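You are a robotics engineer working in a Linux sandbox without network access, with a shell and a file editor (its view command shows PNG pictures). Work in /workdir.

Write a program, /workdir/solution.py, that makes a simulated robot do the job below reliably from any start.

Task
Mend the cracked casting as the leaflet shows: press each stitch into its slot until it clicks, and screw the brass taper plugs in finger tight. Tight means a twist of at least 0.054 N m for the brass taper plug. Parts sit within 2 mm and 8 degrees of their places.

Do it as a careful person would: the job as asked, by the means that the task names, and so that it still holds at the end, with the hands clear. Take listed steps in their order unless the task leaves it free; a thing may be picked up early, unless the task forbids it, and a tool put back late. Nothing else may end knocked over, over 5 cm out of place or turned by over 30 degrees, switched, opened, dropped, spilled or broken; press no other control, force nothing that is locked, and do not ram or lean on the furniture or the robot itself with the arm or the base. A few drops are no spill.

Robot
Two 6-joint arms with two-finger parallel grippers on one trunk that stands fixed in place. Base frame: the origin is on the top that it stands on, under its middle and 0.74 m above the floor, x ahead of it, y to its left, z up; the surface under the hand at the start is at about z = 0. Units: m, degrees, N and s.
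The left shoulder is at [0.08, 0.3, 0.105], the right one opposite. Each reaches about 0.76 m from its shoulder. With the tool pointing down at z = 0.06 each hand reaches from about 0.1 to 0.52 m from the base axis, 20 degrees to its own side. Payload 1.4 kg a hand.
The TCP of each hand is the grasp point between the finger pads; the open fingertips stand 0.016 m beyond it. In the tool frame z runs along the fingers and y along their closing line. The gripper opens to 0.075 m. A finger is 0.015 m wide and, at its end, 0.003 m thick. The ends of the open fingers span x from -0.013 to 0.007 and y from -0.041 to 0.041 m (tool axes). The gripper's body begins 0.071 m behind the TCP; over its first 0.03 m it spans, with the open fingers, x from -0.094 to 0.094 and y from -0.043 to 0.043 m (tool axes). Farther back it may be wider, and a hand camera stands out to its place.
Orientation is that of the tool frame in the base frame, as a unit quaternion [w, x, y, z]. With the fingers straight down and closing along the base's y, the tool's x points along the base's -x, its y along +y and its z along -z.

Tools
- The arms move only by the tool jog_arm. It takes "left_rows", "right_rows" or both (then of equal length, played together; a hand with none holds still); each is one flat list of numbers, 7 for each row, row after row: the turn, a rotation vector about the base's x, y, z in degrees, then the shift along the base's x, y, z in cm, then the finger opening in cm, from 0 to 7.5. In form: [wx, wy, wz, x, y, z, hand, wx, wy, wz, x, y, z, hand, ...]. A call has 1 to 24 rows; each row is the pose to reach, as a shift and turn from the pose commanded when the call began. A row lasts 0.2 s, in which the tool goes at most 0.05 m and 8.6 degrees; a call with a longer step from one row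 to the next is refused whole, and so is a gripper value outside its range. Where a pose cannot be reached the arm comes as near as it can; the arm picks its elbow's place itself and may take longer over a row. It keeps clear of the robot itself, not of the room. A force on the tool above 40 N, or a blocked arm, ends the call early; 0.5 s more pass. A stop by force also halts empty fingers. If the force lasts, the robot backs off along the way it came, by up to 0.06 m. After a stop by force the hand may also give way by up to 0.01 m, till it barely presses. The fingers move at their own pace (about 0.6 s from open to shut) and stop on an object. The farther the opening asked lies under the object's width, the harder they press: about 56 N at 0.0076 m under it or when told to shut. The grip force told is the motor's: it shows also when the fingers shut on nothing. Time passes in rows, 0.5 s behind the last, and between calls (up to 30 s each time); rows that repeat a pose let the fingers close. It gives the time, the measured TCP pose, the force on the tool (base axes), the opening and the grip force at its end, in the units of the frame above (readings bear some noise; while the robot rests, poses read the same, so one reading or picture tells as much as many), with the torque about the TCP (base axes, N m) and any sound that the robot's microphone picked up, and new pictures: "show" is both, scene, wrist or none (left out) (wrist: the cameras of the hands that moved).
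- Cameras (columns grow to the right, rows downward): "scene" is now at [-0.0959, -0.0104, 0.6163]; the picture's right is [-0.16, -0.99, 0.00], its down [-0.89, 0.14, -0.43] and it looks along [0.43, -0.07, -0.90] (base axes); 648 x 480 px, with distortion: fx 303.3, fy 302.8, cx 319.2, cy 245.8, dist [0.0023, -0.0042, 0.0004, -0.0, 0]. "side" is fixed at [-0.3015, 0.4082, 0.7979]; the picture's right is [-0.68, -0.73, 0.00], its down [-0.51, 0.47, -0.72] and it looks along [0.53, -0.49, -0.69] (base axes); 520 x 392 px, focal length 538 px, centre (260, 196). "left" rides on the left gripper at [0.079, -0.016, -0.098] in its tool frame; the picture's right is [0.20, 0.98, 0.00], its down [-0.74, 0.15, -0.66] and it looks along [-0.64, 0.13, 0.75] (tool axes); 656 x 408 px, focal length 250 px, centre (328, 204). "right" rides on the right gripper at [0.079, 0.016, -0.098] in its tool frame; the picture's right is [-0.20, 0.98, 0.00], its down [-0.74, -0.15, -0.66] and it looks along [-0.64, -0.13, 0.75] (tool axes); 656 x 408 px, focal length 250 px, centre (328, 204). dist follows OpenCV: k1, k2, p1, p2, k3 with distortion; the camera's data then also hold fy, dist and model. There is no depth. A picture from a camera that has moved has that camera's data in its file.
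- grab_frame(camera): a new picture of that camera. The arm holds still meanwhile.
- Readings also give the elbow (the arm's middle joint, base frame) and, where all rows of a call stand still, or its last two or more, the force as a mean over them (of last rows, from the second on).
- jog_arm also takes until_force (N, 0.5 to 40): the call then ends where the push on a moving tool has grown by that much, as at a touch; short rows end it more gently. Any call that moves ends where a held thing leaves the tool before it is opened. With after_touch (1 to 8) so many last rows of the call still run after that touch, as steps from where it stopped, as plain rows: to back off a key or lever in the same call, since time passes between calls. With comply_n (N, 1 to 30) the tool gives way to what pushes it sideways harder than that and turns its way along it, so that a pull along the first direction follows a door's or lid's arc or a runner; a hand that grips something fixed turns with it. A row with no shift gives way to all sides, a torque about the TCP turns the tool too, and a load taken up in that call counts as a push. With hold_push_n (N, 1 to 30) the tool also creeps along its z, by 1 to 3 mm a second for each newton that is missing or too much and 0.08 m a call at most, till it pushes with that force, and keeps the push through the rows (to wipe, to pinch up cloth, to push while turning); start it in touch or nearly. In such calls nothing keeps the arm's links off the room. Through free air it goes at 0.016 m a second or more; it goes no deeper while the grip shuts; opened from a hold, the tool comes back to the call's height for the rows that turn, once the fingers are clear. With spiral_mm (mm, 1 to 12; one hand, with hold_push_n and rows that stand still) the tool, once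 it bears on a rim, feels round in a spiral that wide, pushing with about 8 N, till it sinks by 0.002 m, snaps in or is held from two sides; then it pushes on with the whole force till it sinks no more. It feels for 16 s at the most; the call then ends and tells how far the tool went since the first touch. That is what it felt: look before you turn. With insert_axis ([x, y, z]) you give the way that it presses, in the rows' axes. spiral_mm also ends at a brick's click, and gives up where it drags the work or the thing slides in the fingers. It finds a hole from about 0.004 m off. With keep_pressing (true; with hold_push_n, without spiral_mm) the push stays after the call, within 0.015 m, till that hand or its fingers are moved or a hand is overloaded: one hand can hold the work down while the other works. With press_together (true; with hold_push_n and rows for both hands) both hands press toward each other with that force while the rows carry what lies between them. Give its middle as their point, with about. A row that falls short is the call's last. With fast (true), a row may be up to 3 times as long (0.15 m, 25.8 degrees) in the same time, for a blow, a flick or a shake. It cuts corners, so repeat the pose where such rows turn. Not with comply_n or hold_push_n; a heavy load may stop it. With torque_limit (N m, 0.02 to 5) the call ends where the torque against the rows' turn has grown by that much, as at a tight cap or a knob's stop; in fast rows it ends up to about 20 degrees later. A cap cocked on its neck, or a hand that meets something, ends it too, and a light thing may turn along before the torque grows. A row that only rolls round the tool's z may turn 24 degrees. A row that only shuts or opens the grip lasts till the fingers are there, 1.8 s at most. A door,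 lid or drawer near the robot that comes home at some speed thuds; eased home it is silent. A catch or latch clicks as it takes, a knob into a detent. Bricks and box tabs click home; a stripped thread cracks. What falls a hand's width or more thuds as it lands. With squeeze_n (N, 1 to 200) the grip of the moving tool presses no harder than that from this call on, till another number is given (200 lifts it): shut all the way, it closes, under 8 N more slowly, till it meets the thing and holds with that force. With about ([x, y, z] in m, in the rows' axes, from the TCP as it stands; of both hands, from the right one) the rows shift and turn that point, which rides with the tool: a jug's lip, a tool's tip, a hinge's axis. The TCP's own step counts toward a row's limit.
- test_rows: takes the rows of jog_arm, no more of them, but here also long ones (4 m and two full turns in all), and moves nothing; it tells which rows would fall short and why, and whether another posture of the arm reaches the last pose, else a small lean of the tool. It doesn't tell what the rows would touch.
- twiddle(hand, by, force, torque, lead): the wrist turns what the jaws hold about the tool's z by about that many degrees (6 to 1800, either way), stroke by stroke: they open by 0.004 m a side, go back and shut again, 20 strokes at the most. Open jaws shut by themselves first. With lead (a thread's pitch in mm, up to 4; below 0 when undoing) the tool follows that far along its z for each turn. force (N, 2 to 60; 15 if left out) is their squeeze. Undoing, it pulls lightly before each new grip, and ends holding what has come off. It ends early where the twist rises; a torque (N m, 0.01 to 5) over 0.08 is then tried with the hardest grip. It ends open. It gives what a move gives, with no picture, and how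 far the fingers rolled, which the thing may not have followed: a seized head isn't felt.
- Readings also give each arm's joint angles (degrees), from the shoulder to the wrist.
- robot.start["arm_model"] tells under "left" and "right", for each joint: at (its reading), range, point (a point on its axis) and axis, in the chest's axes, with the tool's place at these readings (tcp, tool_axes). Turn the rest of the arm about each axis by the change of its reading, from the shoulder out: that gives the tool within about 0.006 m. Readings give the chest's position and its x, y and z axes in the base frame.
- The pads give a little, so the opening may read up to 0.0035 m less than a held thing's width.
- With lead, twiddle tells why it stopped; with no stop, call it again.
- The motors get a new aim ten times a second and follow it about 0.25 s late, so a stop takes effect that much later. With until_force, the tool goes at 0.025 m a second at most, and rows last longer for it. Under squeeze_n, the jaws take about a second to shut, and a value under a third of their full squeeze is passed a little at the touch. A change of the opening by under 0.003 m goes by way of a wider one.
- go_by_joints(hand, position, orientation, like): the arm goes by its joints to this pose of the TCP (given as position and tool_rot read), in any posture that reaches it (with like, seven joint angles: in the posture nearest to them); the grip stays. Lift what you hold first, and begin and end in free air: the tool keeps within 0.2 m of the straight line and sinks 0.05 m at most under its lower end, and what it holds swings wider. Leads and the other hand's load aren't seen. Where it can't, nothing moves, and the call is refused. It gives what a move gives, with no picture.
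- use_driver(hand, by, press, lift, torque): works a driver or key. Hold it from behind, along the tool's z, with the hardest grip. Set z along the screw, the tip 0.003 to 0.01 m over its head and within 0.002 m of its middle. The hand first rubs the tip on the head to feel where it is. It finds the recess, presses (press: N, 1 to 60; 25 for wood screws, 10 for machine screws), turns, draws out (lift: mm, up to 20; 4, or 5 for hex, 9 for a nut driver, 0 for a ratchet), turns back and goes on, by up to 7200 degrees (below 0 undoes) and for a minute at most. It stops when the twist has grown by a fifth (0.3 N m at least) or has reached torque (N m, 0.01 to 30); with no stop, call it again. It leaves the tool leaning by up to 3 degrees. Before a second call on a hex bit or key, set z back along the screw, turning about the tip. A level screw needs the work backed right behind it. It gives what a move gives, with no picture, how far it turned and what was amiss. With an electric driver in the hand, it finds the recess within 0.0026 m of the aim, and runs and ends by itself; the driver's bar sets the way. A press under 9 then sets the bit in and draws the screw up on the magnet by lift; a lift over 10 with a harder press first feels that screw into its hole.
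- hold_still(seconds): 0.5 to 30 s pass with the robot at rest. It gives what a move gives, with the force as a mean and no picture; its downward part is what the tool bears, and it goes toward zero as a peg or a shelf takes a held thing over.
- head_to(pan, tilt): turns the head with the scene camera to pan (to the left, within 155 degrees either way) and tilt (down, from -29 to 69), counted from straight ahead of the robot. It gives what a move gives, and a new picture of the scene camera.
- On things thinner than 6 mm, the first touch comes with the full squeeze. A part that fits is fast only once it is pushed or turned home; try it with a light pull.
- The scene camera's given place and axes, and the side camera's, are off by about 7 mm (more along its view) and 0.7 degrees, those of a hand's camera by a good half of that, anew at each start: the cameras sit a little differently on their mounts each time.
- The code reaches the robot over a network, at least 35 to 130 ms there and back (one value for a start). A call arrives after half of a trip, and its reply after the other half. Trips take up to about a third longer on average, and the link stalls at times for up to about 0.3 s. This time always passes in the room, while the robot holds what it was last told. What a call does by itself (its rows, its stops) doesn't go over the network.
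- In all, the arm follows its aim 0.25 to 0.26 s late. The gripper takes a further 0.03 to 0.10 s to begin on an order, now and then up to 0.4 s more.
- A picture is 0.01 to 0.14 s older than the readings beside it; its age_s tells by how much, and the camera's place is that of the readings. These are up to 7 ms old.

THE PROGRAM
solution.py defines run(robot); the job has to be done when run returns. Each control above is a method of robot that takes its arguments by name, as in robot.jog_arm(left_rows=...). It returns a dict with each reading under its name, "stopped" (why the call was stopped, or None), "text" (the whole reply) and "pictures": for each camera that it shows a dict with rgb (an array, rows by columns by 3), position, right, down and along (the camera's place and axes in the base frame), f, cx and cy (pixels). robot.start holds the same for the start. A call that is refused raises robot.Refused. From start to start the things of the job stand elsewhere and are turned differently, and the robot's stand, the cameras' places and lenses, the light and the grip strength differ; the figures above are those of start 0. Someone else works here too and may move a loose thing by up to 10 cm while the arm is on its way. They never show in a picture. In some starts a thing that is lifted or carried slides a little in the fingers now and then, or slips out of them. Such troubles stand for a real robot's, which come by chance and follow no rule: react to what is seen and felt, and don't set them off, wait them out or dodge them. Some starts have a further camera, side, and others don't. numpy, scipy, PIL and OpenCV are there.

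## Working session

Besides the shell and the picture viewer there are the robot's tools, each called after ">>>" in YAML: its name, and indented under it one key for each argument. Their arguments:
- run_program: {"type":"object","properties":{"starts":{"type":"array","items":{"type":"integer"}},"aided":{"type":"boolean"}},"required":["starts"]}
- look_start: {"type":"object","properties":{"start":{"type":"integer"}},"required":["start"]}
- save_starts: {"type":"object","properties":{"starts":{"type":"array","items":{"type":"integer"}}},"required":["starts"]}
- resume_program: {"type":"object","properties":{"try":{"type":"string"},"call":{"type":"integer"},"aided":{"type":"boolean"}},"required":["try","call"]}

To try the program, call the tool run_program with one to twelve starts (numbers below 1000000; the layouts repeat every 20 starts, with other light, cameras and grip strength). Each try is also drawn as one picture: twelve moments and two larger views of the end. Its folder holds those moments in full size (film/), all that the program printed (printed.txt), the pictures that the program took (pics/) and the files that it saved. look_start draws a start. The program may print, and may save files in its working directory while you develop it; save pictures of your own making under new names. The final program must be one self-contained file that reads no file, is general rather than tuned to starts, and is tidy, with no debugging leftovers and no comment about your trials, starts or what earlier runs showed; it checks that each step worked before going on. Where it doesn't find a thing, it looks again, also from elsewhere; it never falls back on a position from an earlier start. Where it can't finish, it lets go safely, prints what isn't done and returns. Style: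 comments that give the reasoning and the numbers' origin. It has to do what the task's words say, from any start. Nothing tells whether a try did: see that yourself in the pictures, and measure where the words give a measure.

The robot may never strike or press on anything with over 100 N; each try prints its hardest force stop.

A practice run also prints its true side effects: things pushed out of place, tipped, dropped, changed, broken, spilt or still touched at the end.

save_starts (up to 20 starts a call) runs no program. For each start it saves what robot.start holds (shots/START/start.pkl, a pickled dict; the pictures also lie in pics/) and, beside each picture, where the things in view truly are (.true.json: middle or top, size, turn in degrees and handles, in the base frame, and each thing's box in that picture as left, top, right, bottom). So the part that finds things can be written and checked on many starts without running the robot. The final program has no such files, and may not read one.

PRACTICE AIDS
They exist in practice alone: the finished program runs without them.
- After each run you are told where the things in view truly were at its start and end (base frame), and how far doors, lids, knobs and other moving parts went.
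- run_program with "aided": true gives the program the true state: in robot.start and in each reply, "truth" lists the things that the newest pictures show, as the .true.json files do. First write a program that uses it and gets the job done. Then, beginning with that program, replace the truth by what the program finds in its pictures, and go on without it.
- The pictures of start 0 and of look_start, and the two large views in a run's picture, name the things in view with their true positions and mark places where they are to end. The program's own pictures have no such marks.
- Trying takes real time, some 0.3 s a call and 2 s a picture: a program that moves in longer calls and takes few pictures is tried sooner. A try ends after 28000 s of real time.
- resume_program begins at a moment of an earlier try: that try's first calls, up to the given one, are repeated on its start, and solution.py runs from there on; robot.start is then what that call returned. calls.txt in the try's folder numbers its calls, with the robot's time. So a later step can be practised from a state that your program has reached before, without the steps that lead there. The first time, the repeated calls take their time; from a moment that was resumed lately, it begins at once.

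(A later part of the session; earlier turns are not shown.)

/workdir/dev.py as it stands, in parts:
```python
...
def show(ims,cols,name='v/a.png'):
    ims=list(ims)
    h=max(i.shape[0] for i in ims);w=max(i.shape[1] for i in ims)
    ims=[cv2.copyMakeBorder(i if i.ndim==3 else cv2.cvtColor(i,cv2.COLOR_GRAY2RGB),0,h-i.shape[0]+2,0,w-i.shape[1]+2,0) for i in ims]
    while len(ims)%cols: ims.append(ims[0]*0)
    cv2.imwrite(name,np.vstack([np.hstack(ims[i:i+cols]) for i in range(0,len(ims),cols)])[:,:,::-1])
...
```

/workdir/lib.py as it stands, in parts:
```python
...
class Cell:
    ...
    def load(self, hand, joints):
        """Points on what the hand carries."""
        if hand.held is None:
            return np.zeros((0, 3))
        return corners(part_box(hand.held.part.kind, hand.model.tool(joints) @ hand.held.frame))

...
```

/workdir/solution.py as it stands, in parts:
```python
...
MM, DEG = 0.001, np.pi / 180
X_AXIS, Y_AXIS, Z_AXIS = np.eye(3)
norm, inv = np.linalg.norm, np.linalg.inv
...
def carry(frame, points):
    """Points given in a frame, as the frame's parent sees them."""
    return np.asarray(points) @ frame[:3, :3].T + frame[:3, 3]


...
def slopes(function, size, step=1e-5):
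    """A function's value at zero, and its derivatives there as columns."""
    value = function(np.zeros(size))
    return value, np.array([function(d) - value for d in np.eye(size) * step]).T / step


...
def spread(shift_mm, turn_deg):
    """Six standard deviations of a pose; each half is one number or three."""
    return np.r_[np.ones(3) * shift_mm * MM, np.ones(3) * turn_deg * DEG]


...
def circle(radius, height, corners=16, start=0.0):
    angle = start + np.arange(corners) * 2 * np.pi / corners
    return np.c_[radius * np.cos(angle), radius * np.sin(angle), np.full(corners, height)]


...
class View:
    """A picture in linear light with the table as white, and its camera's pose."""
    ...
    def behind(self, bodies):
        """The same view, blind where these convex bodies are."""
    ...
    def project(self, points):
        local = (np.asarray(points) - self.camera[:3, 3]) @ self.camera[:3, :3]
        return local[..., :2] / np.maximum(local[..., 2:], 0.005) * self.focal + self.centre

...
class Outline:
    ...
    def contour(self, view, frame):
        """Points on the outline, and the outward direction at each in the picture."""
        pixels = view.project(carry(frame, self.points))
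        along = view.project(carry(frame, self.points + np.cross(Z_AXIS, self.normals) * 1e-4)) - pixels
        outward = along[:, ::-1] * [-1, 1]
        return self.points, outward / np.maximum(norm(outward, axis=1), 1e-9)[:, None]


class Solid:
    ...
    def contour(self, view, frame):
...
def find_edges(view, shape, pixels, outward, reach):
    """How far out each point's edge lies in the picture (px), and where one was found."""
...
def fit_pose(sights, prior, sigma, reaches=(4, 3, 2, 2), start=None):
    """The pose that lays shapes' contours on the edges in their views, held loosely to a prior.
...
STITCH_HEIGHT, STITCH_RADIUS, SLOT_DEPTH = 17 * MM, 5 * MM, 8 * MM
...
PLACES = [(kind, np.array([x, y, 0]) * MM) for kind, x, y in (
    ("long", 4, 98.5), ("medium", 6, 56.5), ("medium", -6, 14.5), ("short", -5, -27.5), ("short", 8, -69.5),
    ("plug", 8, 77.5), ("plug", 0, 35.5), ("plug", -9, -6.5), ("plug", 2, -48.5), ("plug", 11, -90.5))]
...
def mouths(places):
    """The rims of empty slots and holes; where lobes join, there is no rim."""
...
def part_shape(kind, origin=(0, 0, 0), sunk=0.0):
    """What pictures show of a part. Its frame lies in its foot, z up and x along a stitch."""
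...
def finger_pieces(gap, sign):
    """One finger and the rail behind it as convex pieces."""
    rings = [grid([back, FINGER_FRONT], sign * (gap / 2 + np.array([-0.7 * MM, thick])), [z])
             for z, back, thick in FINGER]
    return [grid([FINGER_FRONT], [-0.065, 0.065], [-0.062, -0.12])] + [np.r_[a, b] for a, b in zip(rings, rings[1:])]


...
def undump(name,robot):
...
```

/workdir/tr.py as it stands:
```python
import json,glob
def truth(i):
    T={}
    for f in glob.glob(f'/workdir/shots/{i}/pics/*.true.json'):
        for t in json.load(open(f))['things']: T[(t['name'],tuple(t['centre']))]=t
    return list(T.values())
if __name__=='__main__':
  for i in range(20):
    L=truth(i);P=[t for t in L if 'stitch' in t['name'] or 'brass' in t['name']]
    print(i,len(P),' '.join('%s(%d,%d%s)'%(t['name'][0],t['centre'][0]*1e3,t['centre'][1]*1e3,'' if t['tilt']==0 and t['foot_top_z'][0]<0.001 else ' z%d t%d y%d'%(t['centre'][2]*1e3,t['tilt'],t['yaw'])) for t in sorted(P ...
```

```bash
cd /workdir && cat runs/024_start7/notes.txt | sed 's/  */ /g'; grep "miss\|depth\|settled" runs/021_start9/notes.txt | cut -c1-60 | sed 's/  */ /g' | paste - - - | head -40
```

```text
 251 mode 0 [-1.15 1.33 0.09 0.54 0.41 -0. ] [0.48 0.46 0.88 0.11 0.08 0.12]
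 251 [[-1.21 -0.92 -1.14 -2.42 -1.03 -1.05 -0.77 -1.09 -0.69]
 [ 1.79 1.35 0.56 2.01 0.89 1.39 1.3 1.77 0.88]
 [ 0.7 1.1 -0.4 -1.6 0.7 1.3 0. -0.6 -0.4 ]]
 263 mode 1 [-1.54 1.63 -0.83 0.64 0.53 -0.01] [0.33 0.37 1.48 0.17 0.14 0.07]
 263 [[-1.71 -1.52 -2.24 -1.42 -1.53 -0.95 -1.37 -1.69 -1.39]
 [ 1.99 2.35 1.46 1.31 1.29 1.19 1.6 1.97 1.48]
 [-1.4 -1.1 -2.3 -1.4 -2. 2.6 0.9 -1.5 -1.3 ]]
 281 mode 2 [-0.71 1.46 -0.7 0.58 0. 0.48] [0.4 0.53 1.83 0.17 0.13 0.11]
 281 [[-1.31 -0.62 -0.84 -0.82 -0.33 0.05 -1.17 -0.49 -0.89]
 [ 1.69 2.25 2.06 0.91 1.29 0.89 1.5 0.67 1.88]
 [-3. -2.6 -2.6 0.2 0.3 2.5 -0.3 1.2 -2. ]]
 299 mode 3 [-0.81 1.42 0.92 0.38 -0.17 0.44] [0.48 0.21 0.69 0.1 0.06 0.13]
 299 [[-0.81 -0.52 0.16 -1.72 -1.13 -0.75 -0.77 -0.69 -1.09]
 [ 1.19 1.65 0.96 1.31 1.49 1.59 1.5 1.57 1.48]
 [ 2.1 0.6 1.8 0.5 1.4 -0.2 0.8 1. 0.3 ]]
 153 settled [ 0.1 -0.4 -0.3 -0.2 0.2 -0.2] 0	 157 settled [ 0.2 -0.4 0.2 -0.1 0.1 -0.1] 0	 172 settled [-0.8 0.3 0.2 0. 0. 0.1] 0.7
 179 settled [ 0.2 0.1 0.1 0.1 -0. 0.2] 0.7	 180 miss [ 0. -0.9 -0.5 -0.1 0.2 -0.2]	 182 settled [-0.4 0.1 0.2 0.1 -0. -0. ] 0
 183 miss [ 0.8 -0.1 0.1 -0.1 0. -0.2]	 185 settled [-0.1 0.2 0.4 0.2 -0.2 0.2] 0	 186 miss [-0.5 0.2 -0.7 -0.2 0.2 0. ]
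 189 depth 5.4 tips 7.8	 197 settled [-0.2 0.1 -0.4 0.1 0. 0.1] 0.7	 215 settled [-0.5 -0.9 -1.7 -0.2 0.1 0. ] 0.7
 250 settled [-0.9 -0.4 0.3 0. -0.1 0.1] 0.7	 255 settled [-0.2 0.4 0.2 -0. -0. 0.1] 0	 266 settled [-2. 0.2 -0. -0.2 0.3 0. ] 0.7
 274 settled [-1.5 -0.8 0.2 0. 0.1 -0. ] 0.7	 275 miss [ 1.8 0.2 -0.2 0. -0. -0. ]	 279 settled [-0.2 -0.2 0.2 -0. -0.1 0. ] 0.7
 280 miss [ 0.1 -0.3 -0.3 -0. 0. -0.6]	 283 depth 4.7 tips 8.6	 291 settled [-1.5 -0. 0.2 -0.2 0.4 -0. ] 0.7
 309 settled [ 1. -0.2 -0.2 0.1 -0.2 -0.2] 0.7	 347 settled [ 0.1 -0.6 3.6 -0.1 0.1 -0.3] 0.7	 385 settled [ 0. 0.6 0.6 0.1 -0.2 -0. ] 0.7
 420 settled [ 0.2 0.3 0.1 -0.2 0.1 0. ] 0	 426 settled [-0.5 -0.8 -1.3 -0.2 -0. 0. ] 0.7	 441 settled [-0. 0. 0.2 -0.1 -0.1 0. ] 0.7
 449 settled [-0.4 -0.3 0.2 0.1 0.1 -0.2] 0.7	 450 miss [ 0.7 -0.7 -0.1 -0.1 -0.2 -0.7]	 452 settled [-0.4 -0.1 -0. 0. 0.2 -0. ] 0
 453 miss [ 0.6 -0.1 -0.1 0. -0.3 0.1]	 454 settled [-0.5 0.1 0.1 -0. 0.3 -0.1] 0	 456 miss [ 0.6 -0.1 -0.1 -0. -0.2 0.6]
 459 depth 5.9 tips 11.3	 464 settled [-0.3 0.2 -0.3 -0. -0.1 -0.2] 0	 481 settled [ 0.1 -0.6 0.5 0.2 -0.1 -0.1] 0.7
 486 settled [-0.7 0.2 -0.1 0.1 0.2 0.1] 0.7	 499 settled [ 0.4 -0.1 0.1 -0. -0.1 0.1] 0	 507 settled [ 0.4 0.1 0.3 -0.1 -0.1 0.1] 0.7
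 508 miss [-0.1 -0. -0.7 -0.1 0. -0.1]	 511 depth 5.6 tips 7.8	 519 settled [ 0.1 -0.6 0.4 0.1 0. -0.2] 0.7
 533 settled [-0.9 -0.9 -0.3 0. 0.1 -0.1] 0.7	 540 settled [ 0.5 1.3 0.7 0.1 -0.2 0.1] 0.7	 549 settled [-0.1 0. 0.1 0.3 0.3 0.1] 0
 556 settled [ 0.1 0.2 0. -0. -0.1 0. ] 0	 557 miss [ 0.1 -1.3 -0.1 -0. 0.1 -0.6]	 559 settled [ 0.1 0. 0.4 0. -0.1 0.1] 0
 560 miss [-0.4 -0.2 -0.6 0. 0.2 0.1]	 563 depth 5.1 tips 7.4	 570 settled [-0.1 -0.5 0.1 0. -0. -0. ] 0
 584 settled [ 1. -0.7 1. -0. -0. 0. ] 0.7	 591 settled [-0.2 0.1 -0.1 0.1 0.1 0. ] 0.7	 603 settled [-0.4 -0.7 -0.2 0.1 0.1 0.1] 0.7
 609 settled [-0. -0.2 0.3 0.1 -0. -0. ] 0	 610 miss [ 0.6 -1.1 -0.6 0.7 0.1 -0.3]	 614 settled [-0.3 -0.2 0.1 -0.1 -0.1 0. ] 0.7
 615 miss [-0.3 1.7 -0.2 -0.1 -0.6 0.3]	 619 settled [-0.1 -0.2 -0.1 -0.1 0. -0.1] 0.7	 620 miss [ 0.2 0.4 -0.2 -0. -0.3 -0.1]
 623 depth 1.6 tips 25.5	 636 settled [ 0.2 0.4 0.1 0. -0.2 0.2] 0	 649 settled [ 0.4 0.1 0.1 0.2 -0.1 -0.2] 0
```

```bash
cd /workdir; f(){ grep -v "casting\|settled" $1 | sed 's/np.float64//g; s/  */ /g; s/the force on the tool changed by as much as was asked; the commanded pose now lies on the row.s line, as far along as the tool got/TOUCH/' | cut -c1-150; }; f runs/021_start9/notes.txt | awk '$1>200 && $1<420' | grep -v "watch\|miss"; echo; f runs/021_start15/notes.txt | awk '$1>130' | grep -v "miss" | awk '!/watch/ || ++n%4==0' | tail -62
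```

```text
 201 DUMP fill1.pkl call 116
 201 MOVE 1 medium right True 26.0 [360.7 92.9 25.7 0.5 -0.1 158. ] [ 284.8 -222.6 49.4 0.1 0. -0. ]
 211 refind medium 0.93 [-0.9 1.2 0.4 -0.1 0.2 -0.4] 54 60 | me [354.3 96.3 9.3] true [361. 93. 9.] y-112 t0
 217 reply stopped in row 7 (right hand): TOUCH None
 217 TROUBLE the fingers met something on the way down
 240 survey 4 [('short', (0.83)), ('plug', (0.82)), ('medium', (0.82)), ('plug', (0.81)), ('plug', (0.81)), ('plug', (0.81)), ('plug', (0.78)), ('shor
 240 MOVE 1 medium right True 26.0 [167.4 -87.9 25.5 0.3 0.1 55.4] [ 284.8 -222.6 49.4 0.1 0. -0. ]
 246 refind medium 0.95 [ 0.7 -0.3 0.2 -0.1 0.1 -0.2] 58 60 | me [171.3 -83.4 8.9] true [177. -85. 9.] y146 t0
 256 gripped 9.0 | me [171.3 -83.4 8.9] true [177. -85. 9.] y146 t0
 268 reply stopped in row 6 (right hand): TOUCH None
 283 depth 4.7 tips 8.6
 294 reply stopped in row 9 (right hand): TOUCH snap
 294 pressed 14 [-0.4 -0.6 -0.2 -0.1 0. -0. ]
 295 DUMP fill2.pkl call 178
 295 MOVE 2 medium right True 26.0 [352.2 96.2 25. 0.5 0.2 157.5] [ 283.3 -264.6 49.3 0.1 0. -0. ]
 305 refind medium 0.93 [ 0.6 0.3 0. -0. 0.3 -0. ] 45 60 | me [357. 94.7 8.2] true [361. 93. 9.] y-112 t0
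 311 reply stopped in row 7 (right hand): TOUCH None
 311 TROUBLE the fingers met something on the way down
 332 survey 4 [('short', (0.83)), ('plug', (0.82)), ('plug', (0.81)), ('plug', (0.81)), ('plug', (0.81)), ('plug', (0.78)), ('short', (0.78)), ('mediu
 332 MOVE 2 medium right True 26.0 [371. 87.5 25.2 -0.3 0.3 157.2] [ 262.3 -264.6 49.3 0.1 0. -0. ]
 343 refind medium 0.95 [ 0.1 2. -0.6 -0. 0.1 0.6] 56 60 | me [356.2 95.8 7.8] true [361. 93. 9.] y-112 t0
 349 reply stopped in row 8 (right hand): TOUCH None
 349 TROUBLE the fingers met something on the way down
 371 survey 4 [('short', (0.83)), ('plug', (0.82)), ('plug', (0.81)), ('plug', (0.81)), ('plug', (0.81)), ('plug', (0.78)), ('short', (0.78)), ('mediu
 371 MOVE 2 medium right True 26.0 [342.9 100.2 24.7 -0.1 0.2 157.3] [ 293.8 -264.6 49.3 0.1 0. -0. ]
 381 refind medium 0.93 [ 1.2 -0.2 -0.3 -0. 0.4 0.7] 46 60 | me [358.1 94.1 7.6] true [361. 93. 9.] y-112 t0
 386 reply stopped in row 5 (right hand): TOUCH None
 386 TROUBLE the fingers met something on the way down
 408 survey 4 [('short', (0.83)), ('plug', (0.82)), ('plug', (0.81)), ('plug', (0.81)), ('plug', (0.81)), ('plug', (0.78)), ('short', (0.78)), ('mediu
 408 MOVE 2 medium right True 26.0 [358. 93.9 25.6 -19.8 3.8 157.7] [ 275.8 -264.6 49.6 0.1 15. -0. ]
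 419 refind medium 0.89 [ 0.7 0.1 -1. -0.1 0.3 -0.9] 46 60 | me [356. 95. 7.5] true [361. 93. 9.] y-112 t0

 262 reply stopped in row 7 (left hand): TOUCH None
 264 watch 0.83 51 59 [ 1. 0.2 -0.7 -0.1 0.4 0.1] [ -8.5 0.4 -25.5 -22.9 0.9 -178.1] | me [290.1 -92.6 32.5] true [294. -89. 33.] y-90 t0
 280 reply stopped in row 4 (left hand): TOUCH None
 281 watch 0.81 46 59 [-0. -0.1 0. -0. -0. -0.1] [ -8.4 0.4 -25.4 -22.5 1. -178. ] | me [288. -83.4 33.3] true [292. -80. 34.] y-91 t0
 281 depth -0.8 tips 8.8
 289 reply stopped in row 6 (left hand): TOUCH None
 300 watch 0.82 47 59 [ 0.1 0.1 0. -0. 0.2 -0. ] [ -8.5 0.5 -25.4 -22.6 1.1 -178.1] | me [288.4 -83.3 34.7] true [292. -80. 35.] y-91 t0
 307 reply stopped in row 5 (left hand): TOUCH None
 308 depth 0.3 tips 8.8
 315 reply stopped in row 3 (left hand): TOUCH None
 316 watch 0.83 52 58 [ 0.5 0.1 -0.5 -0. 0.2 -0. ] [ -8.5 0.4 -25.4 -22.2 1.1 -178.4] | me [287.9 -90.7 32.5] true [292. -87. 33.] y-90 t1
 332 reply stopped in row 3 (left hand): TOUCH None
 333 watch 0.82 51 60 [-0.1 0.1 -0. 0. -0. 0.2] [ -8.6 0.5 -25.3 -22.1 1.2 -178.1] | me [287.6 -82.7 32.9] true [291. -79. 33.] y-90 t1
 333 depth -0.4 tips 8.8
 334 TROUBLE the part does not go in
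 345 reply stopped in row 15 (left hand): TOUCH None
 366 survey 4 [('plug', (0.83)), ('plug', (0.82)), ('medium', (0.81)), ('medium', (0.78)), ('plug', (0.78)), ('short', (0.77)), ('plug', (0.77)), ('pl
 366 MOVE 0 long left True 26.0 [398.5 146.8 26.3 2.6 -15.1 21.4] [291.4 -85.8 50.4 -0. -15. -0.5]
 376 refind long 0.75 [-1.2 1.2 -0.3 -0. -0.1 0.9] 71 84 | me [395.8 147.3 8.3] true [389. 146. 9.] y-68 t0
 387 gripped 9.0 | me [395.8 147.3 8.3] true [389. 147. 9.] y-67 t1
 399 reply stopped in row 7 (left hand): TOUCH None
 406 watch 0.72 52 61 [-0.1 -0. 0. -0. -0.1 -0.1] [ -9.2 0.4 -25.9 -23.2 0.3 -177.7] | me [289.6 -86.4 35.6] true [283. -83. 36.] y-91 t0
 416 reply stopped in row 3 (left hand): TOUCH None
 417 depth -0.9 tips 9.4
 420 watch 0.71 47 60 [-0.5 -0.2 0.5 -0. -0.1 -0.3] [ -9.6 0.2 -25.2 -23.6 0.5 -177.9] | me [289.5 -85.6 41.6] true [283. -82. 41.] y-91 t0
 425 reply stopped in row 5 (left hand): TOUCH None
 438 reply stopped in row 6 (left hand): TOUCH None
 439 watch 0.71 50 60 [-0.1 -0.1 -0. -0. -0.2 -0.1] [ -8.9 0.4 -26.1 -22.8 0.8 -177.9] | me [290.5 -87.4 32.3] true [284. -84. 33.] y-90 t1
 439 depth 0.2 tips 9.6
 447 reply stopped in row 6 (left hand): TOUCH None
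 459 watch 0.71 51 60 [ 0.1 0.1 0. -0. 0. 0.3] [ -8.6 0.5 -26.5 -22.6 0.9 -178.1] | me [291.5 -84.6 34. ] true [284. -81. 35.] y-90 t1
 465 reply stopped in row 5 (left hand): TOUCH None
 466 depth 0.3 tips 9.9
 474 reply stopped in row 7 (left hand): TOUCH None
 475 watch 0.71 50 60 [-0.1 0.1 -0.1 -0.1 -0.3 -0. ] [ -9.4 0.5 -25.6 -23.9 1.2 -177.8] | me [290.2 -97.2 32.5] true [284. -94. 33.] y-91 t1
 491 reply stopped in row 3 (left hand): TOUCH None
 492 watch 0.71 49 59 [ 0. 0. 0. -0. -0. 0.] [ -9.2 0.4 -25.6 -23. 1.4 -178. ] | me [288.9 -85.5 32.3] true [282. -82. 32.] y-90 t1
 492 depth 0.2 tips 9.2
 500 reply stopped in row 6 (left hand): TOUCH None
 512 watch 0.72 51 59 [-0.1 0. 0. -0. -0.2 0. ] [ -9.2 0.4 -25.6 -23.1 1.4 -178.1] | me [290. -84.6 33.2] true [284. -81. 33.] y-90 t1
 513 reply stopped in row 5 (left hand): TOUCH None
 514 depth 0.1 tips 9.2
 522 reply stopped in row 7 (left hand): TOUCH None
 529 watch 0.72 49 58 [-0.1 -0.1 -0. -0. 0. -0.3] [ -9.3 0.4 -25.4 -24.3 1.5 -178.1] | me [288.6 -87.6 32.9] true [282. -84. 33.] y-91 t1
 540 reply stopped in row 6 (left hand): TOUCH None
 541 depth -0.2 tips 9.1
 542 TROUBLE the part does not go in
 549 watch 0.71 49 62 [-0.8 -0.3 0.4 0.1 -0.5 0.3] [ -10. 0.4 -24.8 -25.1 1.5 -177.4] | me [393.1 148.2 37.1] true [387. 148. 38.] y-67 t1
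 552 reply stopped in row 15 (left hand): TOUCH None
 573 survey 4 [('plug', (0.83)), ('plug', (0.82)), ('medium', (0.81)), ('medium', (0.78)), ('plug', (0.78)), ('short', (0.77)), ('plug', (0.77)), ('pl
 573 MOVE 0 long left True 26.0 [387.4 142.8 26.2 2.7 -15.4 21.1] [291.4 -85.8 50.4 -0. -15. -0.5]
 582 refind long 0.88 [-0.6 0.4 -1.2 -0.1 -0.2 0.3] 83 84 | me [385.4 142.6 7.2] true [388. 147. 9.] y-68 t0
 590 gripped 9.0 | me [385.4 142.6 7.2] true [388. 147. 9.] y-68 t1
 602 reply stopped in row 6 (left hand): TOUCH None
 613 watch 0.79 49 60 [-0. 0.2 0. -0. 0. 0.3] [ -7.7 0.5 -26.3 -22.9 0.3 -177.8] | me [289.8 -85.7 34.1] true [293. -83. 35.] y-90 t1
 616 depth 4.7 tips 9.5
 627 reply stopped in row 12 (left hand): TOUCH snap
 627 pressed 14 [-0.2 -0.3 -0.6 0.6 -0.2 -0.1]
 629 DUMP fill1.pkl call 437
 629 MOVE 1 medium right True 26.0 [389.4 -14.5 25.3 -0. -0.2 44.4] [ 285.6 -127.7 49.3 0.1 0. -0.5]
 646 refind medium 0.00 [ -4.7 -14.4 -0. 0. 0. 0. ] 0 60 | me [388.8 -24.9 8.5] true [334. 38. 5.] y12 t90
 646 TROUBLE the medium part is not where it was
```

```bash
cd /workdir && grep "casting\|TROUBLE\|MOVE" runs/021_start15/notes.txt | sed 's/  */ /g' | awk '($1>330 && $1<400) || ($1>535 && $1<600) || $1>625' | cut -c1-90; tail -5 runs/021_start15/calls.txt; ls runs/021_start15/pics | tail -4
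```

```text
 331 casting left 151 157 [-0.1 -0.2 0.3 0. -0. -0. ]
 333 casting left 162 162 [-0.4 0.2 -0.3 0.1 0. -0. ]
 334 TROUBLE the part does not go in
 341 casting left 0 0 [0. 0. 0. 0. 0. 0.]
 352 casting left 0 0 [0. 0. 0. 0. 0. 0.]
 355 casting left 0 0 [0. 0. 0. 0. 0. 0.]
 363 casting left 0 0 [0. 0. 0. 0. 0. 0.]
 366 casting left 0 0 [0. 0. 0. 0. 0. 0.]
 366 MOVE 0 long left True 26.0 [398.5 146.8 26.3 2.6 -15.1 21.4] [291.4 -85.8 50.4 -0. -1
 376 casting left 0 0 [0. 0. 0. 0. 0. 0.]
 393 casting left 191 196 [-0.3 -0.3 0.1 0.2 0.1 0.2]
 538 casting left 154 155 [ 1.1 0.9 -0.8 -0.2 -0.1 -0.1]
 541 casting left 156 160 [-0.2 -0.3 0.8 0.1 0.1 0. ]
 542 TROUBLE the part does not go in
 549 casting left 0 0 [0. 0. 0. 0. 0. 0.]
 560 casting left 0 0 [0. 0. 0. 0. 0. 0.]
 567 casting left 0 0 [0. 0. 0. 0. 0. 0.]
 571 casting left 0 0 [0. 0. 0. 0. 0. 0.]
 573 casting left 0 0 [0. 0. 0. 0. 0. 0.]
 573 MOVE 0 long left True 26.0 [387.4 142.8 26.2 2.7 -15.4 21.1] [291.4 -85.8 50.4 -0. -1
 582 casting left 0 0 [0. 0. 0. 0. 0. 0.]
 596 casting left 194 199 [-0.9 -1.1 0.2 0.2 0.1 0.2]
 629 MOVE 1 medium right True 26.0 [389.4 -14.5 25.3 -0. -0.2 44.4] [ 285.6 -127.7 49.3 0.
 646 casting right 0 0 [0. 0. 0. 0. 0. 0.]
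 646 TROUBLE the medium part is not where it was
442 644.5 s jog_arm
443 645.5 s jog_arm
444 646.5 s jog_arm
445 648.1 s jog_arm
446 649.5 s jog_arm
479_left.json
479_left.png
492_right.json
492_right.png
```

View /workdir/runs/021_start15/film.png

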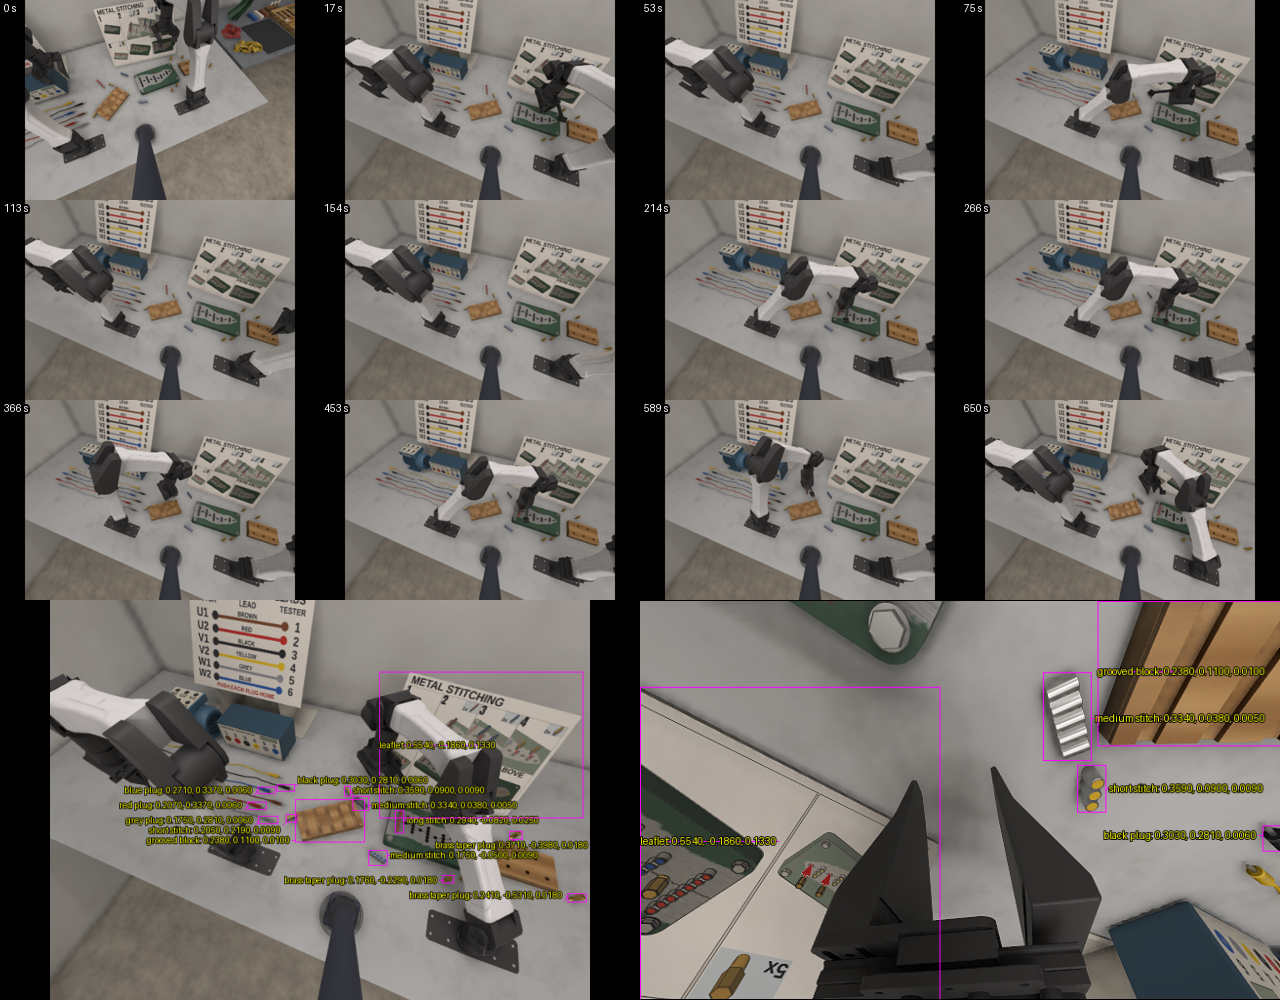

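```bash
cd /workdir && python3 -c "
import pickle
P=pickle.load(open('runs/021_start15/pics.pkl','rb'));last=None
for d in P:
    for t in d['truth'] or []:
        if t['name']=='medium stitch' and t['centre'][0]>0.3:
            k=(t['centre'],t['yaw'],t['tilt'])
            if k!=last or d['t']>570: print(d['t'],d['side'],k)
            last=k
"; sed -n '432,446p' runs/021_start15/calls.txt | tr '\n' ';'
```

```text
17.8 -1 ([0.397, -0.006, 0.009], -45.0, 0)
570.6 1 ([0.397, -0.006, 0.009], -45.0, 0)
573.4 1 ([0.397, -0.006, 0.009], -45.0, 0)
581.7 1 ([0.397, -0.006, 0.009], -45.0, 0)
596.0 1 ([0.397, -0.006, 0.009], -45.0, 0)
602.8 1 ([0.397, -0.006, 0.009], -45.0, 0)
608.7 1 ([0.397, -0.006, 0.009], -45.0, 0)
613.4 1 ([0.397, -0.006, 0.009], -45.0, 0)
616.3 1 ([0.397, -0.006, 0.009], -45.0, 0)
620.6 1 ([0.397, -0.006, 0.009], -45.0, 0)
646.5 -1 ([0.334, 0.038, 0.005], 12.0, 90)
432 620.6 s jog_arm;433 621.8 s jog_arm;434 623.1 s jog_arm;435 624.3 s jog_arm;436 627.2 s jog_arm;437 628.8 s jog_arm;438 629.7 s go_by_joints;439 634.8 s jog_arm;440 637.2 s jog_arm;441 642.3 s jog_arm;442 644.5 s jog_arm;443 645.5 s jog_arm;444 646.5 s jog_arm;445 648.1 s jog_arm;446 649.5 s jog_arm;
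```

```bash
cd /workdir && f(){ sed 's/np.float64//g; s/  */ /g; s/the force on the tool changed by as much as was asked; the commanded pose now lies on the row.s line, as far along as the tool got/TOUCH/' $1| cut -c1-170; }; f runs/021_start7/notes.txt | awk '$1>684'; f runs/021_start9/notes.txt | awk '$1>596'; ls runs/021_start9/pics | tail -22 | grep png | tr '\n' ' '
```

```text
 688 casting right 132 211 [-0. -1.5 -0. 0.1 -1. 0.3]
 688 watch 0.76 17 30 [ 0.5 -0.1 -0.5 0.2 -0.4 -0.1] [ 0.1 -0.4 -43.3 0.2 -0.4 -0.1] | me [ 308. -112. 71.4] true [ 314. -103. 73.] y98 t0
 691 settled [-0.3 -0.3 -0.1 -0. -0.1 0. ] 0.7
 694 reply stopped in row 8 (right hand): TOUCH None
 694 casting right 136 190 [-0.5 0. 0.3 0.5 0. -0.1]
 694 watch 0.77 21 30 [ 0.2 -0.8 1.7 0.1 -0.4 -0. ] [ -0.6 0. -41.6 0.3 -0.8 -0.2] | me [ 307.8 -112.1 42. ] true [ 314. -103. 42.] y99 t1
 699 settled [ 0.3 1.1 0.7 0. -0.1 -0. ] 0.7
 700 casting right 119 176 [ 0.1 0.1 -1.5 0. -0.3 -0. ]
 700 watch 0.76 16 31 [ 0.1 -0.8 0. 0.2 0.1 0.2] [ -1.3 0.4 -41.6 0.5 -0.7 0. ] | me [ 292.3 -113. 42.5] true [ 298. -103. 43.] y99 t1
 700 miss [-0.2 -1.4 -2. 0.3 -0.3 0.3]
 704 settled [ 0. 0.3 0.5 0.1 -0.2 -0.3] 0.7
 705 casting right 106 178 [ 0.8 0.9 -0.8 -1. 0.3 -0.2]
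 705 watch 0.75 17 30 [-0.4 1.2 0. 0.1 -0.1 0.1] [ -0.2 -0. -41.5 0.6 -0.8 0.1] | me [ 292.4 -110.2 43.2] true [ 298. -102. 45.] y99 t1
 705 miss [-0.2 1.1 -1.3 1.4 0.2 0.5]
 708 settled [ 1. 0.1 1.1 -0.1 0. -0.1] 0.7
 709 casting right 117 176 [-0. 0.7 -0.1 -1.2 0.7 -0.4]
 709 watch 0.75 16 31 [ 0.2 -0.6 0. 0.1 0. 0.1] [ -0.7 0.2 -41.5 0.7 -0.8 0.2] | me [ 291.4 -111.9 43.4] true [ 297. -104. 45.] y98 t1
 709 miss [-1.1 -0.8 -1.1 1.2 0.6 0.5]
 711 reply stopped in row 6 (right hand): TOUCH None
 712 casting right 110 176 [-0.4 0.2 -0. 0.3 -0. 0.1]
 712 watch 0.79 14 31 [-0.2 -1.1 -0. 0. -0. -0. ] [ -1.4 1. -41.5 0.8 -0.9 0.2] | me [ 292.8 -112. 39. ] true [ 298. -103. 40.] y98 t0
 712 depth 3.0 tips 24.7
 721 stroke 0 180.0 21.7
 722 casting right 134 143 [ 0.3 -0.5 -0.7 0.2 -0.5 0.1]
 722 foot 0.83 20.0 21.2 28 44 | me [ 292.3 -111.6 39.2] true [ 298. -103. 40.] y-81 t0
 728 settled [ 0.1 -0.2 -0. -0.1 -0.2 0.1] 0.7
 736 stroke 1 180.0 20.5
 740 settled [ 0.3 0.3 0.1 0.2 0. -0.1] 0
 599 casting right 141 205 [-0.3 -0.3 -0.3 -0.3 -0.2 -0.1]
 599 watch 0.88 25 33 [-0.2 -0.4 -0.3 -0.1 0. 0.3] [ 0.2 0.3 -43.1 -0.1 0. 0.3] | me [ 305.8 -202.8 69.3] true [ 312. -204. 69.] y-156 t0
 603 settled [-0.4 -0.7 -0.2 0.1 0.1 0.1] 0.7
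 605 reply stopped in row 7 (right hand): TOUCH None
 606 casting right 137 192 [-0.3 0.2 -0.7 -0.3 -0.5 -0.2]
 606 watch 0.89 26 32 [ 0.1 -0.7 0.9 -0.1 -0.1 -0.3] [ -0.4 0.5 -42.2 -0.2 -0. 0. ] | me [ 306.2 -202.1 42. ] true [ 312. -203. 42.] y-156 t1
 609 settled [-0. -0.2 0.3 0.1 -0. -0. ] 0
 610 casting right 122 180 [ 1. -0.9 -0.4 -0.6 -0.3 0.2]
 610 watch 0.91 22 33 [ 0.1 -0.4 0. 0. 0.3 -0.2] [ -0.8 0.6 -42.2 -0.2 0.3 -0.1] | me [ 293.4 -202.6 44. ] true [ 299. -203. 44.] y-156 t1
 610 miss [ 0.6 -1.1 -0.6 0.7 0.1 -0.3]
 614 settled [-0.3 -0.2 0.1 -0.1 -0.1 0. ] 0.7
 615 casting right 112 179 [-0.4 0.7 -0. -0.2 -0.3 -0.3]
 615 watch 0.88 27 32 [-0. 0.5 -0. -0.1 -0.2 0. ] [ -0.3 0.4 -42.2 -0.3 0. -0.1] | me [ 292.3 -200. 44.4] true [ 298. -201. 44.] y-155 t0
 615 miss [-0.3 1.7 -0.2 -0.1 -0.6 0.3]
 619 settled [-0.1 -0.2 -0.1 -0.1 0. -0.1] 0.7
 620 casting right 119 180 [ 0.3 0.1 -0.3 -0.2 -0.2 0.1]
 620 watch 0.91 26 32 [ 0.1 0.1 -0. -0.2 -0.2 -0. ] [ -0.3 0.3 -42.2 -0.5 -0.2 -0.1] | me [ 292.8 -201.2 44.4] true [ 298. -202. 44.] y-156 t1
 620 miss [ 0.2 0.4 -0.2 -0. -0.3 -0.1]
 622 reply stopped in row 6 (right hand): TOUCH None
 623 casting right 115 178 [-0.1 -0.9 -0.3 0. -0. 0.1]
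 623 watch 0.90 24 32 [-0. -0.2 0. 0. 0. -0. ] [ -0.5 0.4 -42.2 -0.4 -0.1 -0.1] | me [ 292.4 -202.5 40.4] true [ 298. -203. 40.] y-156 t0
 623 depth 1.6 tips 25.5
 630 stroke 0 180.0 21.7
 631 casting right 104 119 [-0.3 0.1 -0.9 -0.3 -0.9 0.1]
 631 foot 0.83 19.0 19.9 26 45 | me [ 292.6 -202.3 37.9] true [ 298. -203. 40.] y23 t0
 636 settled [ 0.2 0.4 0.1 0. -0.2 0.2] 0
 645 stroke 1 180.0 19.1
 649 settled [ 0.4 0.1 0.1 0.2 -0.1 -0.2] 0
388_right.png 390_right.png 394_right.png 402_right.png 414_right.png 419_right.png 423_right.png 427_right.png 431_right.png 434_right.png 437_right.png 
```

```bash
cd /workdir && cat t18.py | head -20; cat > t26.py <<'EOF'
import sys,glob,json
from solution import *
from dev import show,pic
def views(run):
    P=pickle.load(open(f'runs/{run}/pics.pkl','rb'))
    F=[f for f in sorted(glob.glob(f'runs/{run}/pics/*.png'),key=lambda f:int(f.split('/')[-1].split('_')[0])) if 'scene' not in f and '/000_' not in f]
    assert len(F)==len(P),(len(F),len(P))
    for d,f in zip(P,F): d['file']=f
    return P
def view_of(d):
    p=dict(d['pic']);p['rgb']=cv2.imread(d['file'])[:,:,::-1].copy();return View(p,d['tool']@d['mount']),p['rgb']
def overlay(rgb,v,items,box,z=4):
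    x0,y0,x1,y1=box;im=cv2.resize(rgb[y0:y1,x0:x1],None,fx=z,fy=z,interpolation=cv2.INTER_CUBIC)
    for shape,frame in items:
        pts,out=shape.contour(v,frame);px=v.project(carry(frame,pts));a,ok=find_edges(v,shape,px,out,2)
        for p,o,aa,k in zip(px,out,a,ok):
            cv2.circle(im,tuple(np.int32((p-[x0,y0]+0.5)*z)),1,(0,255,0) if k and abs(aa)<0.8 else (255,0,255) if k else (0,0,0),-1)
    return im
if __name__=='__main__':
    P=views('021_start9');job=undump('runs/021_start9/fill5.pkl',None);B=job.bench
    d=[d for d in P if d['t']>609][0];v,rgb=view_of(d)
    v=v.behind([carry(d['tool'],p) for s in(-1,1) for p in finger_pieces(d['gap'],s)])
    shapes=[mouths(PLACES[6:])]+[part_shape(k,p-Z_AXIS*SLOT_DEPTH) for k,p in PLACES[:5]]
    fit=fit_pose([(v,s) for s in shapes],B.casting,spread(10,3),(8,5,3,2,2));print(fit.matched,fit.in_sight)
    show([overlay(rgb,v,[(s,fit.frame) for s in shapes],(130,60,560,330),3)],1)
EOF
python3 t26.py
```

```text
from lib import *
from dev import show,pic
from tr import truth
import glob,time
np.set_printoptions(precision=0,suppress=True,linewidth=170)
def wire(im,v,box,col=(255,0,255)):
    c=corners(box)
    for a in range(8):
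        for b in (1,2,4):
            if not a&b:
                P=np.linspace(c[a],c[a|b],20);P=P[v.depth(P)>0.03]
                if len(P)>1: cv2.polylines(im,[np.int32(v.project(P)*16)],False,col,1,cv2.LINE_AA,4)
if __name__=='__main__':
  ims=[]
  for i in (1,2,6,8,11,12,13,14,17,19):
    p=pic(f'runs/016_start{i}/pics/004_scene.png');v=View(p,camera_pose(p));t=time.time()
    c=find_casting(v);L=find_leaflet(v,c);im=p['rgb'].copy()
    p2=pic(f'runs/016_start{i}/pics/005_scene.png');v2=View(p2,camera_pose(p2));T=find_tester(v2)
    print(i,c[:3,3]/MM,rotvec(c[:3,:3])[2]/DEG//1,L and (corners(L[1])[[0,2]].mean(0)/MM,rotvec(L[1].frame[:3,:3])[2]/DEG//1),[b.frame[:3,3]/MM for b in T[::2]],[(np.array(t['centre'])/MM,t['yaw']) for t in truth(i) if t['name'] in('leaflet','winding tester')],'%.1f'%(time.time()-t))
    for b in (L or [])+T[:1]+Bench(c).low(): wire(im,v,b)
122 190
```

View /workdir/v/a.png

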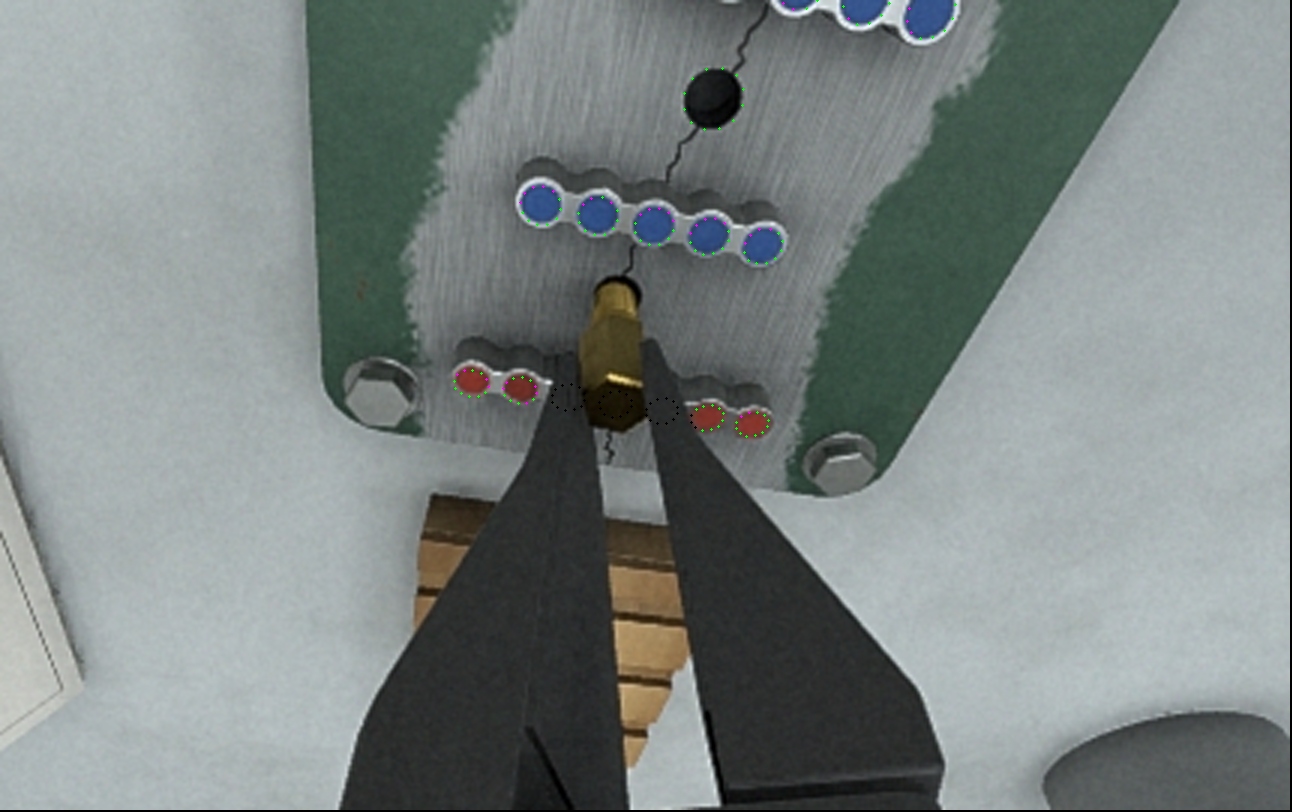

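```bash
cd /workdir && cat > t27.py <<'EOF'
from t26 import *
import solution as S
np.set_printoptions(precision=2)
for run,t0 in (('021_start9',[201,295,468,523,574]),('021_start7',[387,514,568,614,662])):
    P=views(run);B=undump(f'runs/{run}/fill5.pkl',None).bench;res={}
    for d in P:
        n=sum(d['t']>t for t in t0)
        if n==0: continue
        v,rgb=view_of(d)
        v=v.behind([carry(d['tool'],p) for s in(-1,1) for p in finger_pieces(d['gap'],s)])
        M=mouths(PLACES[n+1:]);fit=fit_pose([(v,M)],B.casting,spread(3,1),(5,3,2,2))
        if fit.matched<60: continue
        for k,(kind,p) in enumerate(PLACES[:n]):
            sh=part_shape(kind,p-Z_AXIS*SLOT_DEPTH);pts,out=sh.contour(v,fit.frame);px=v.project(carry(fit.frame,pts));a,ok=find_edges(v,sh,px,out,3)
            if ok.sum()<24: continue
            f=lambda q:(v.project(carry(fit.frame,pts+q[:3]+q[3]*sh.normals))*out).sum(1)[ok]
            e0,J=slopes(f,4);J=J[:,[0,1,3]];x=np.linalg.lstsq(J,a[ok],rcond=None)[0];r=a[ok]-J@x
            ray=fit.frame[:3,3]+p-v.camera[:3,3]
            res.setdefault(k,[]).append(np.r_[x/MM,r.std(),norm(ray)/MM,ray[:2]/-ray[2]])
    for k,r in res.items():
        r=np.array(r);A=np.zeros((2*len(r),3));A[::2,0]=1;A[1::2,1]=1;A[:,2]=r[:,5:7].ravel()
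        print(run,k,len(r),np.median(r,0)[:5],r.std(0)[:3],'xyz',np.linalg.lstsq(A,r[:,:2].ravel(),rcond=None)[0],'r vs dist',np.polyfit(r[:,4]/250,r[:,2],1))
EOF
python3 t27.py
```

```text
021_start9 0 19 [  0.07   0.2    0.01   0.42 173.06] [0.06 0.07 0.08] xyz [0.04 0.19 0.04] r vs dist [-0.24  0.21]
021_start9 1 13 [  0.02   0.07   0.12   0.42 168.48] [0.07 0.08 0.13] xyz [-0.07  0.03  0.14] r vs dist [-0.34  0.34]
021_start9 2 5 [ -0.01  -0.01   0.12   0.4  149.51] [0.03 0.05 0.03] xyz [ 0.19  0.1  -0.31] r vs dist [ 0.66 -0.29]
021_start7 0 31 [  0.05   0.15   0.11   0.38 159.85] [0.07 0.06 0.08] xyz [-0.06  0.1   0.17] r vs dist [-0.96  0.72]
021_start7 1 12 [  0.12   0.12  -0.11   0.21 170.82] [0.06 0.05 0.02] xyz [-0.03  0.04  0.17] r vs dist [ 0.15 -0.21]
021_start7 2 5 [  0.1    0.13  -0.08   0.36 150.47] [0.06 0.04 0.02] xyz [-0.3  -0.    0.43] r vs dist [ 0.41 -0.32]
```

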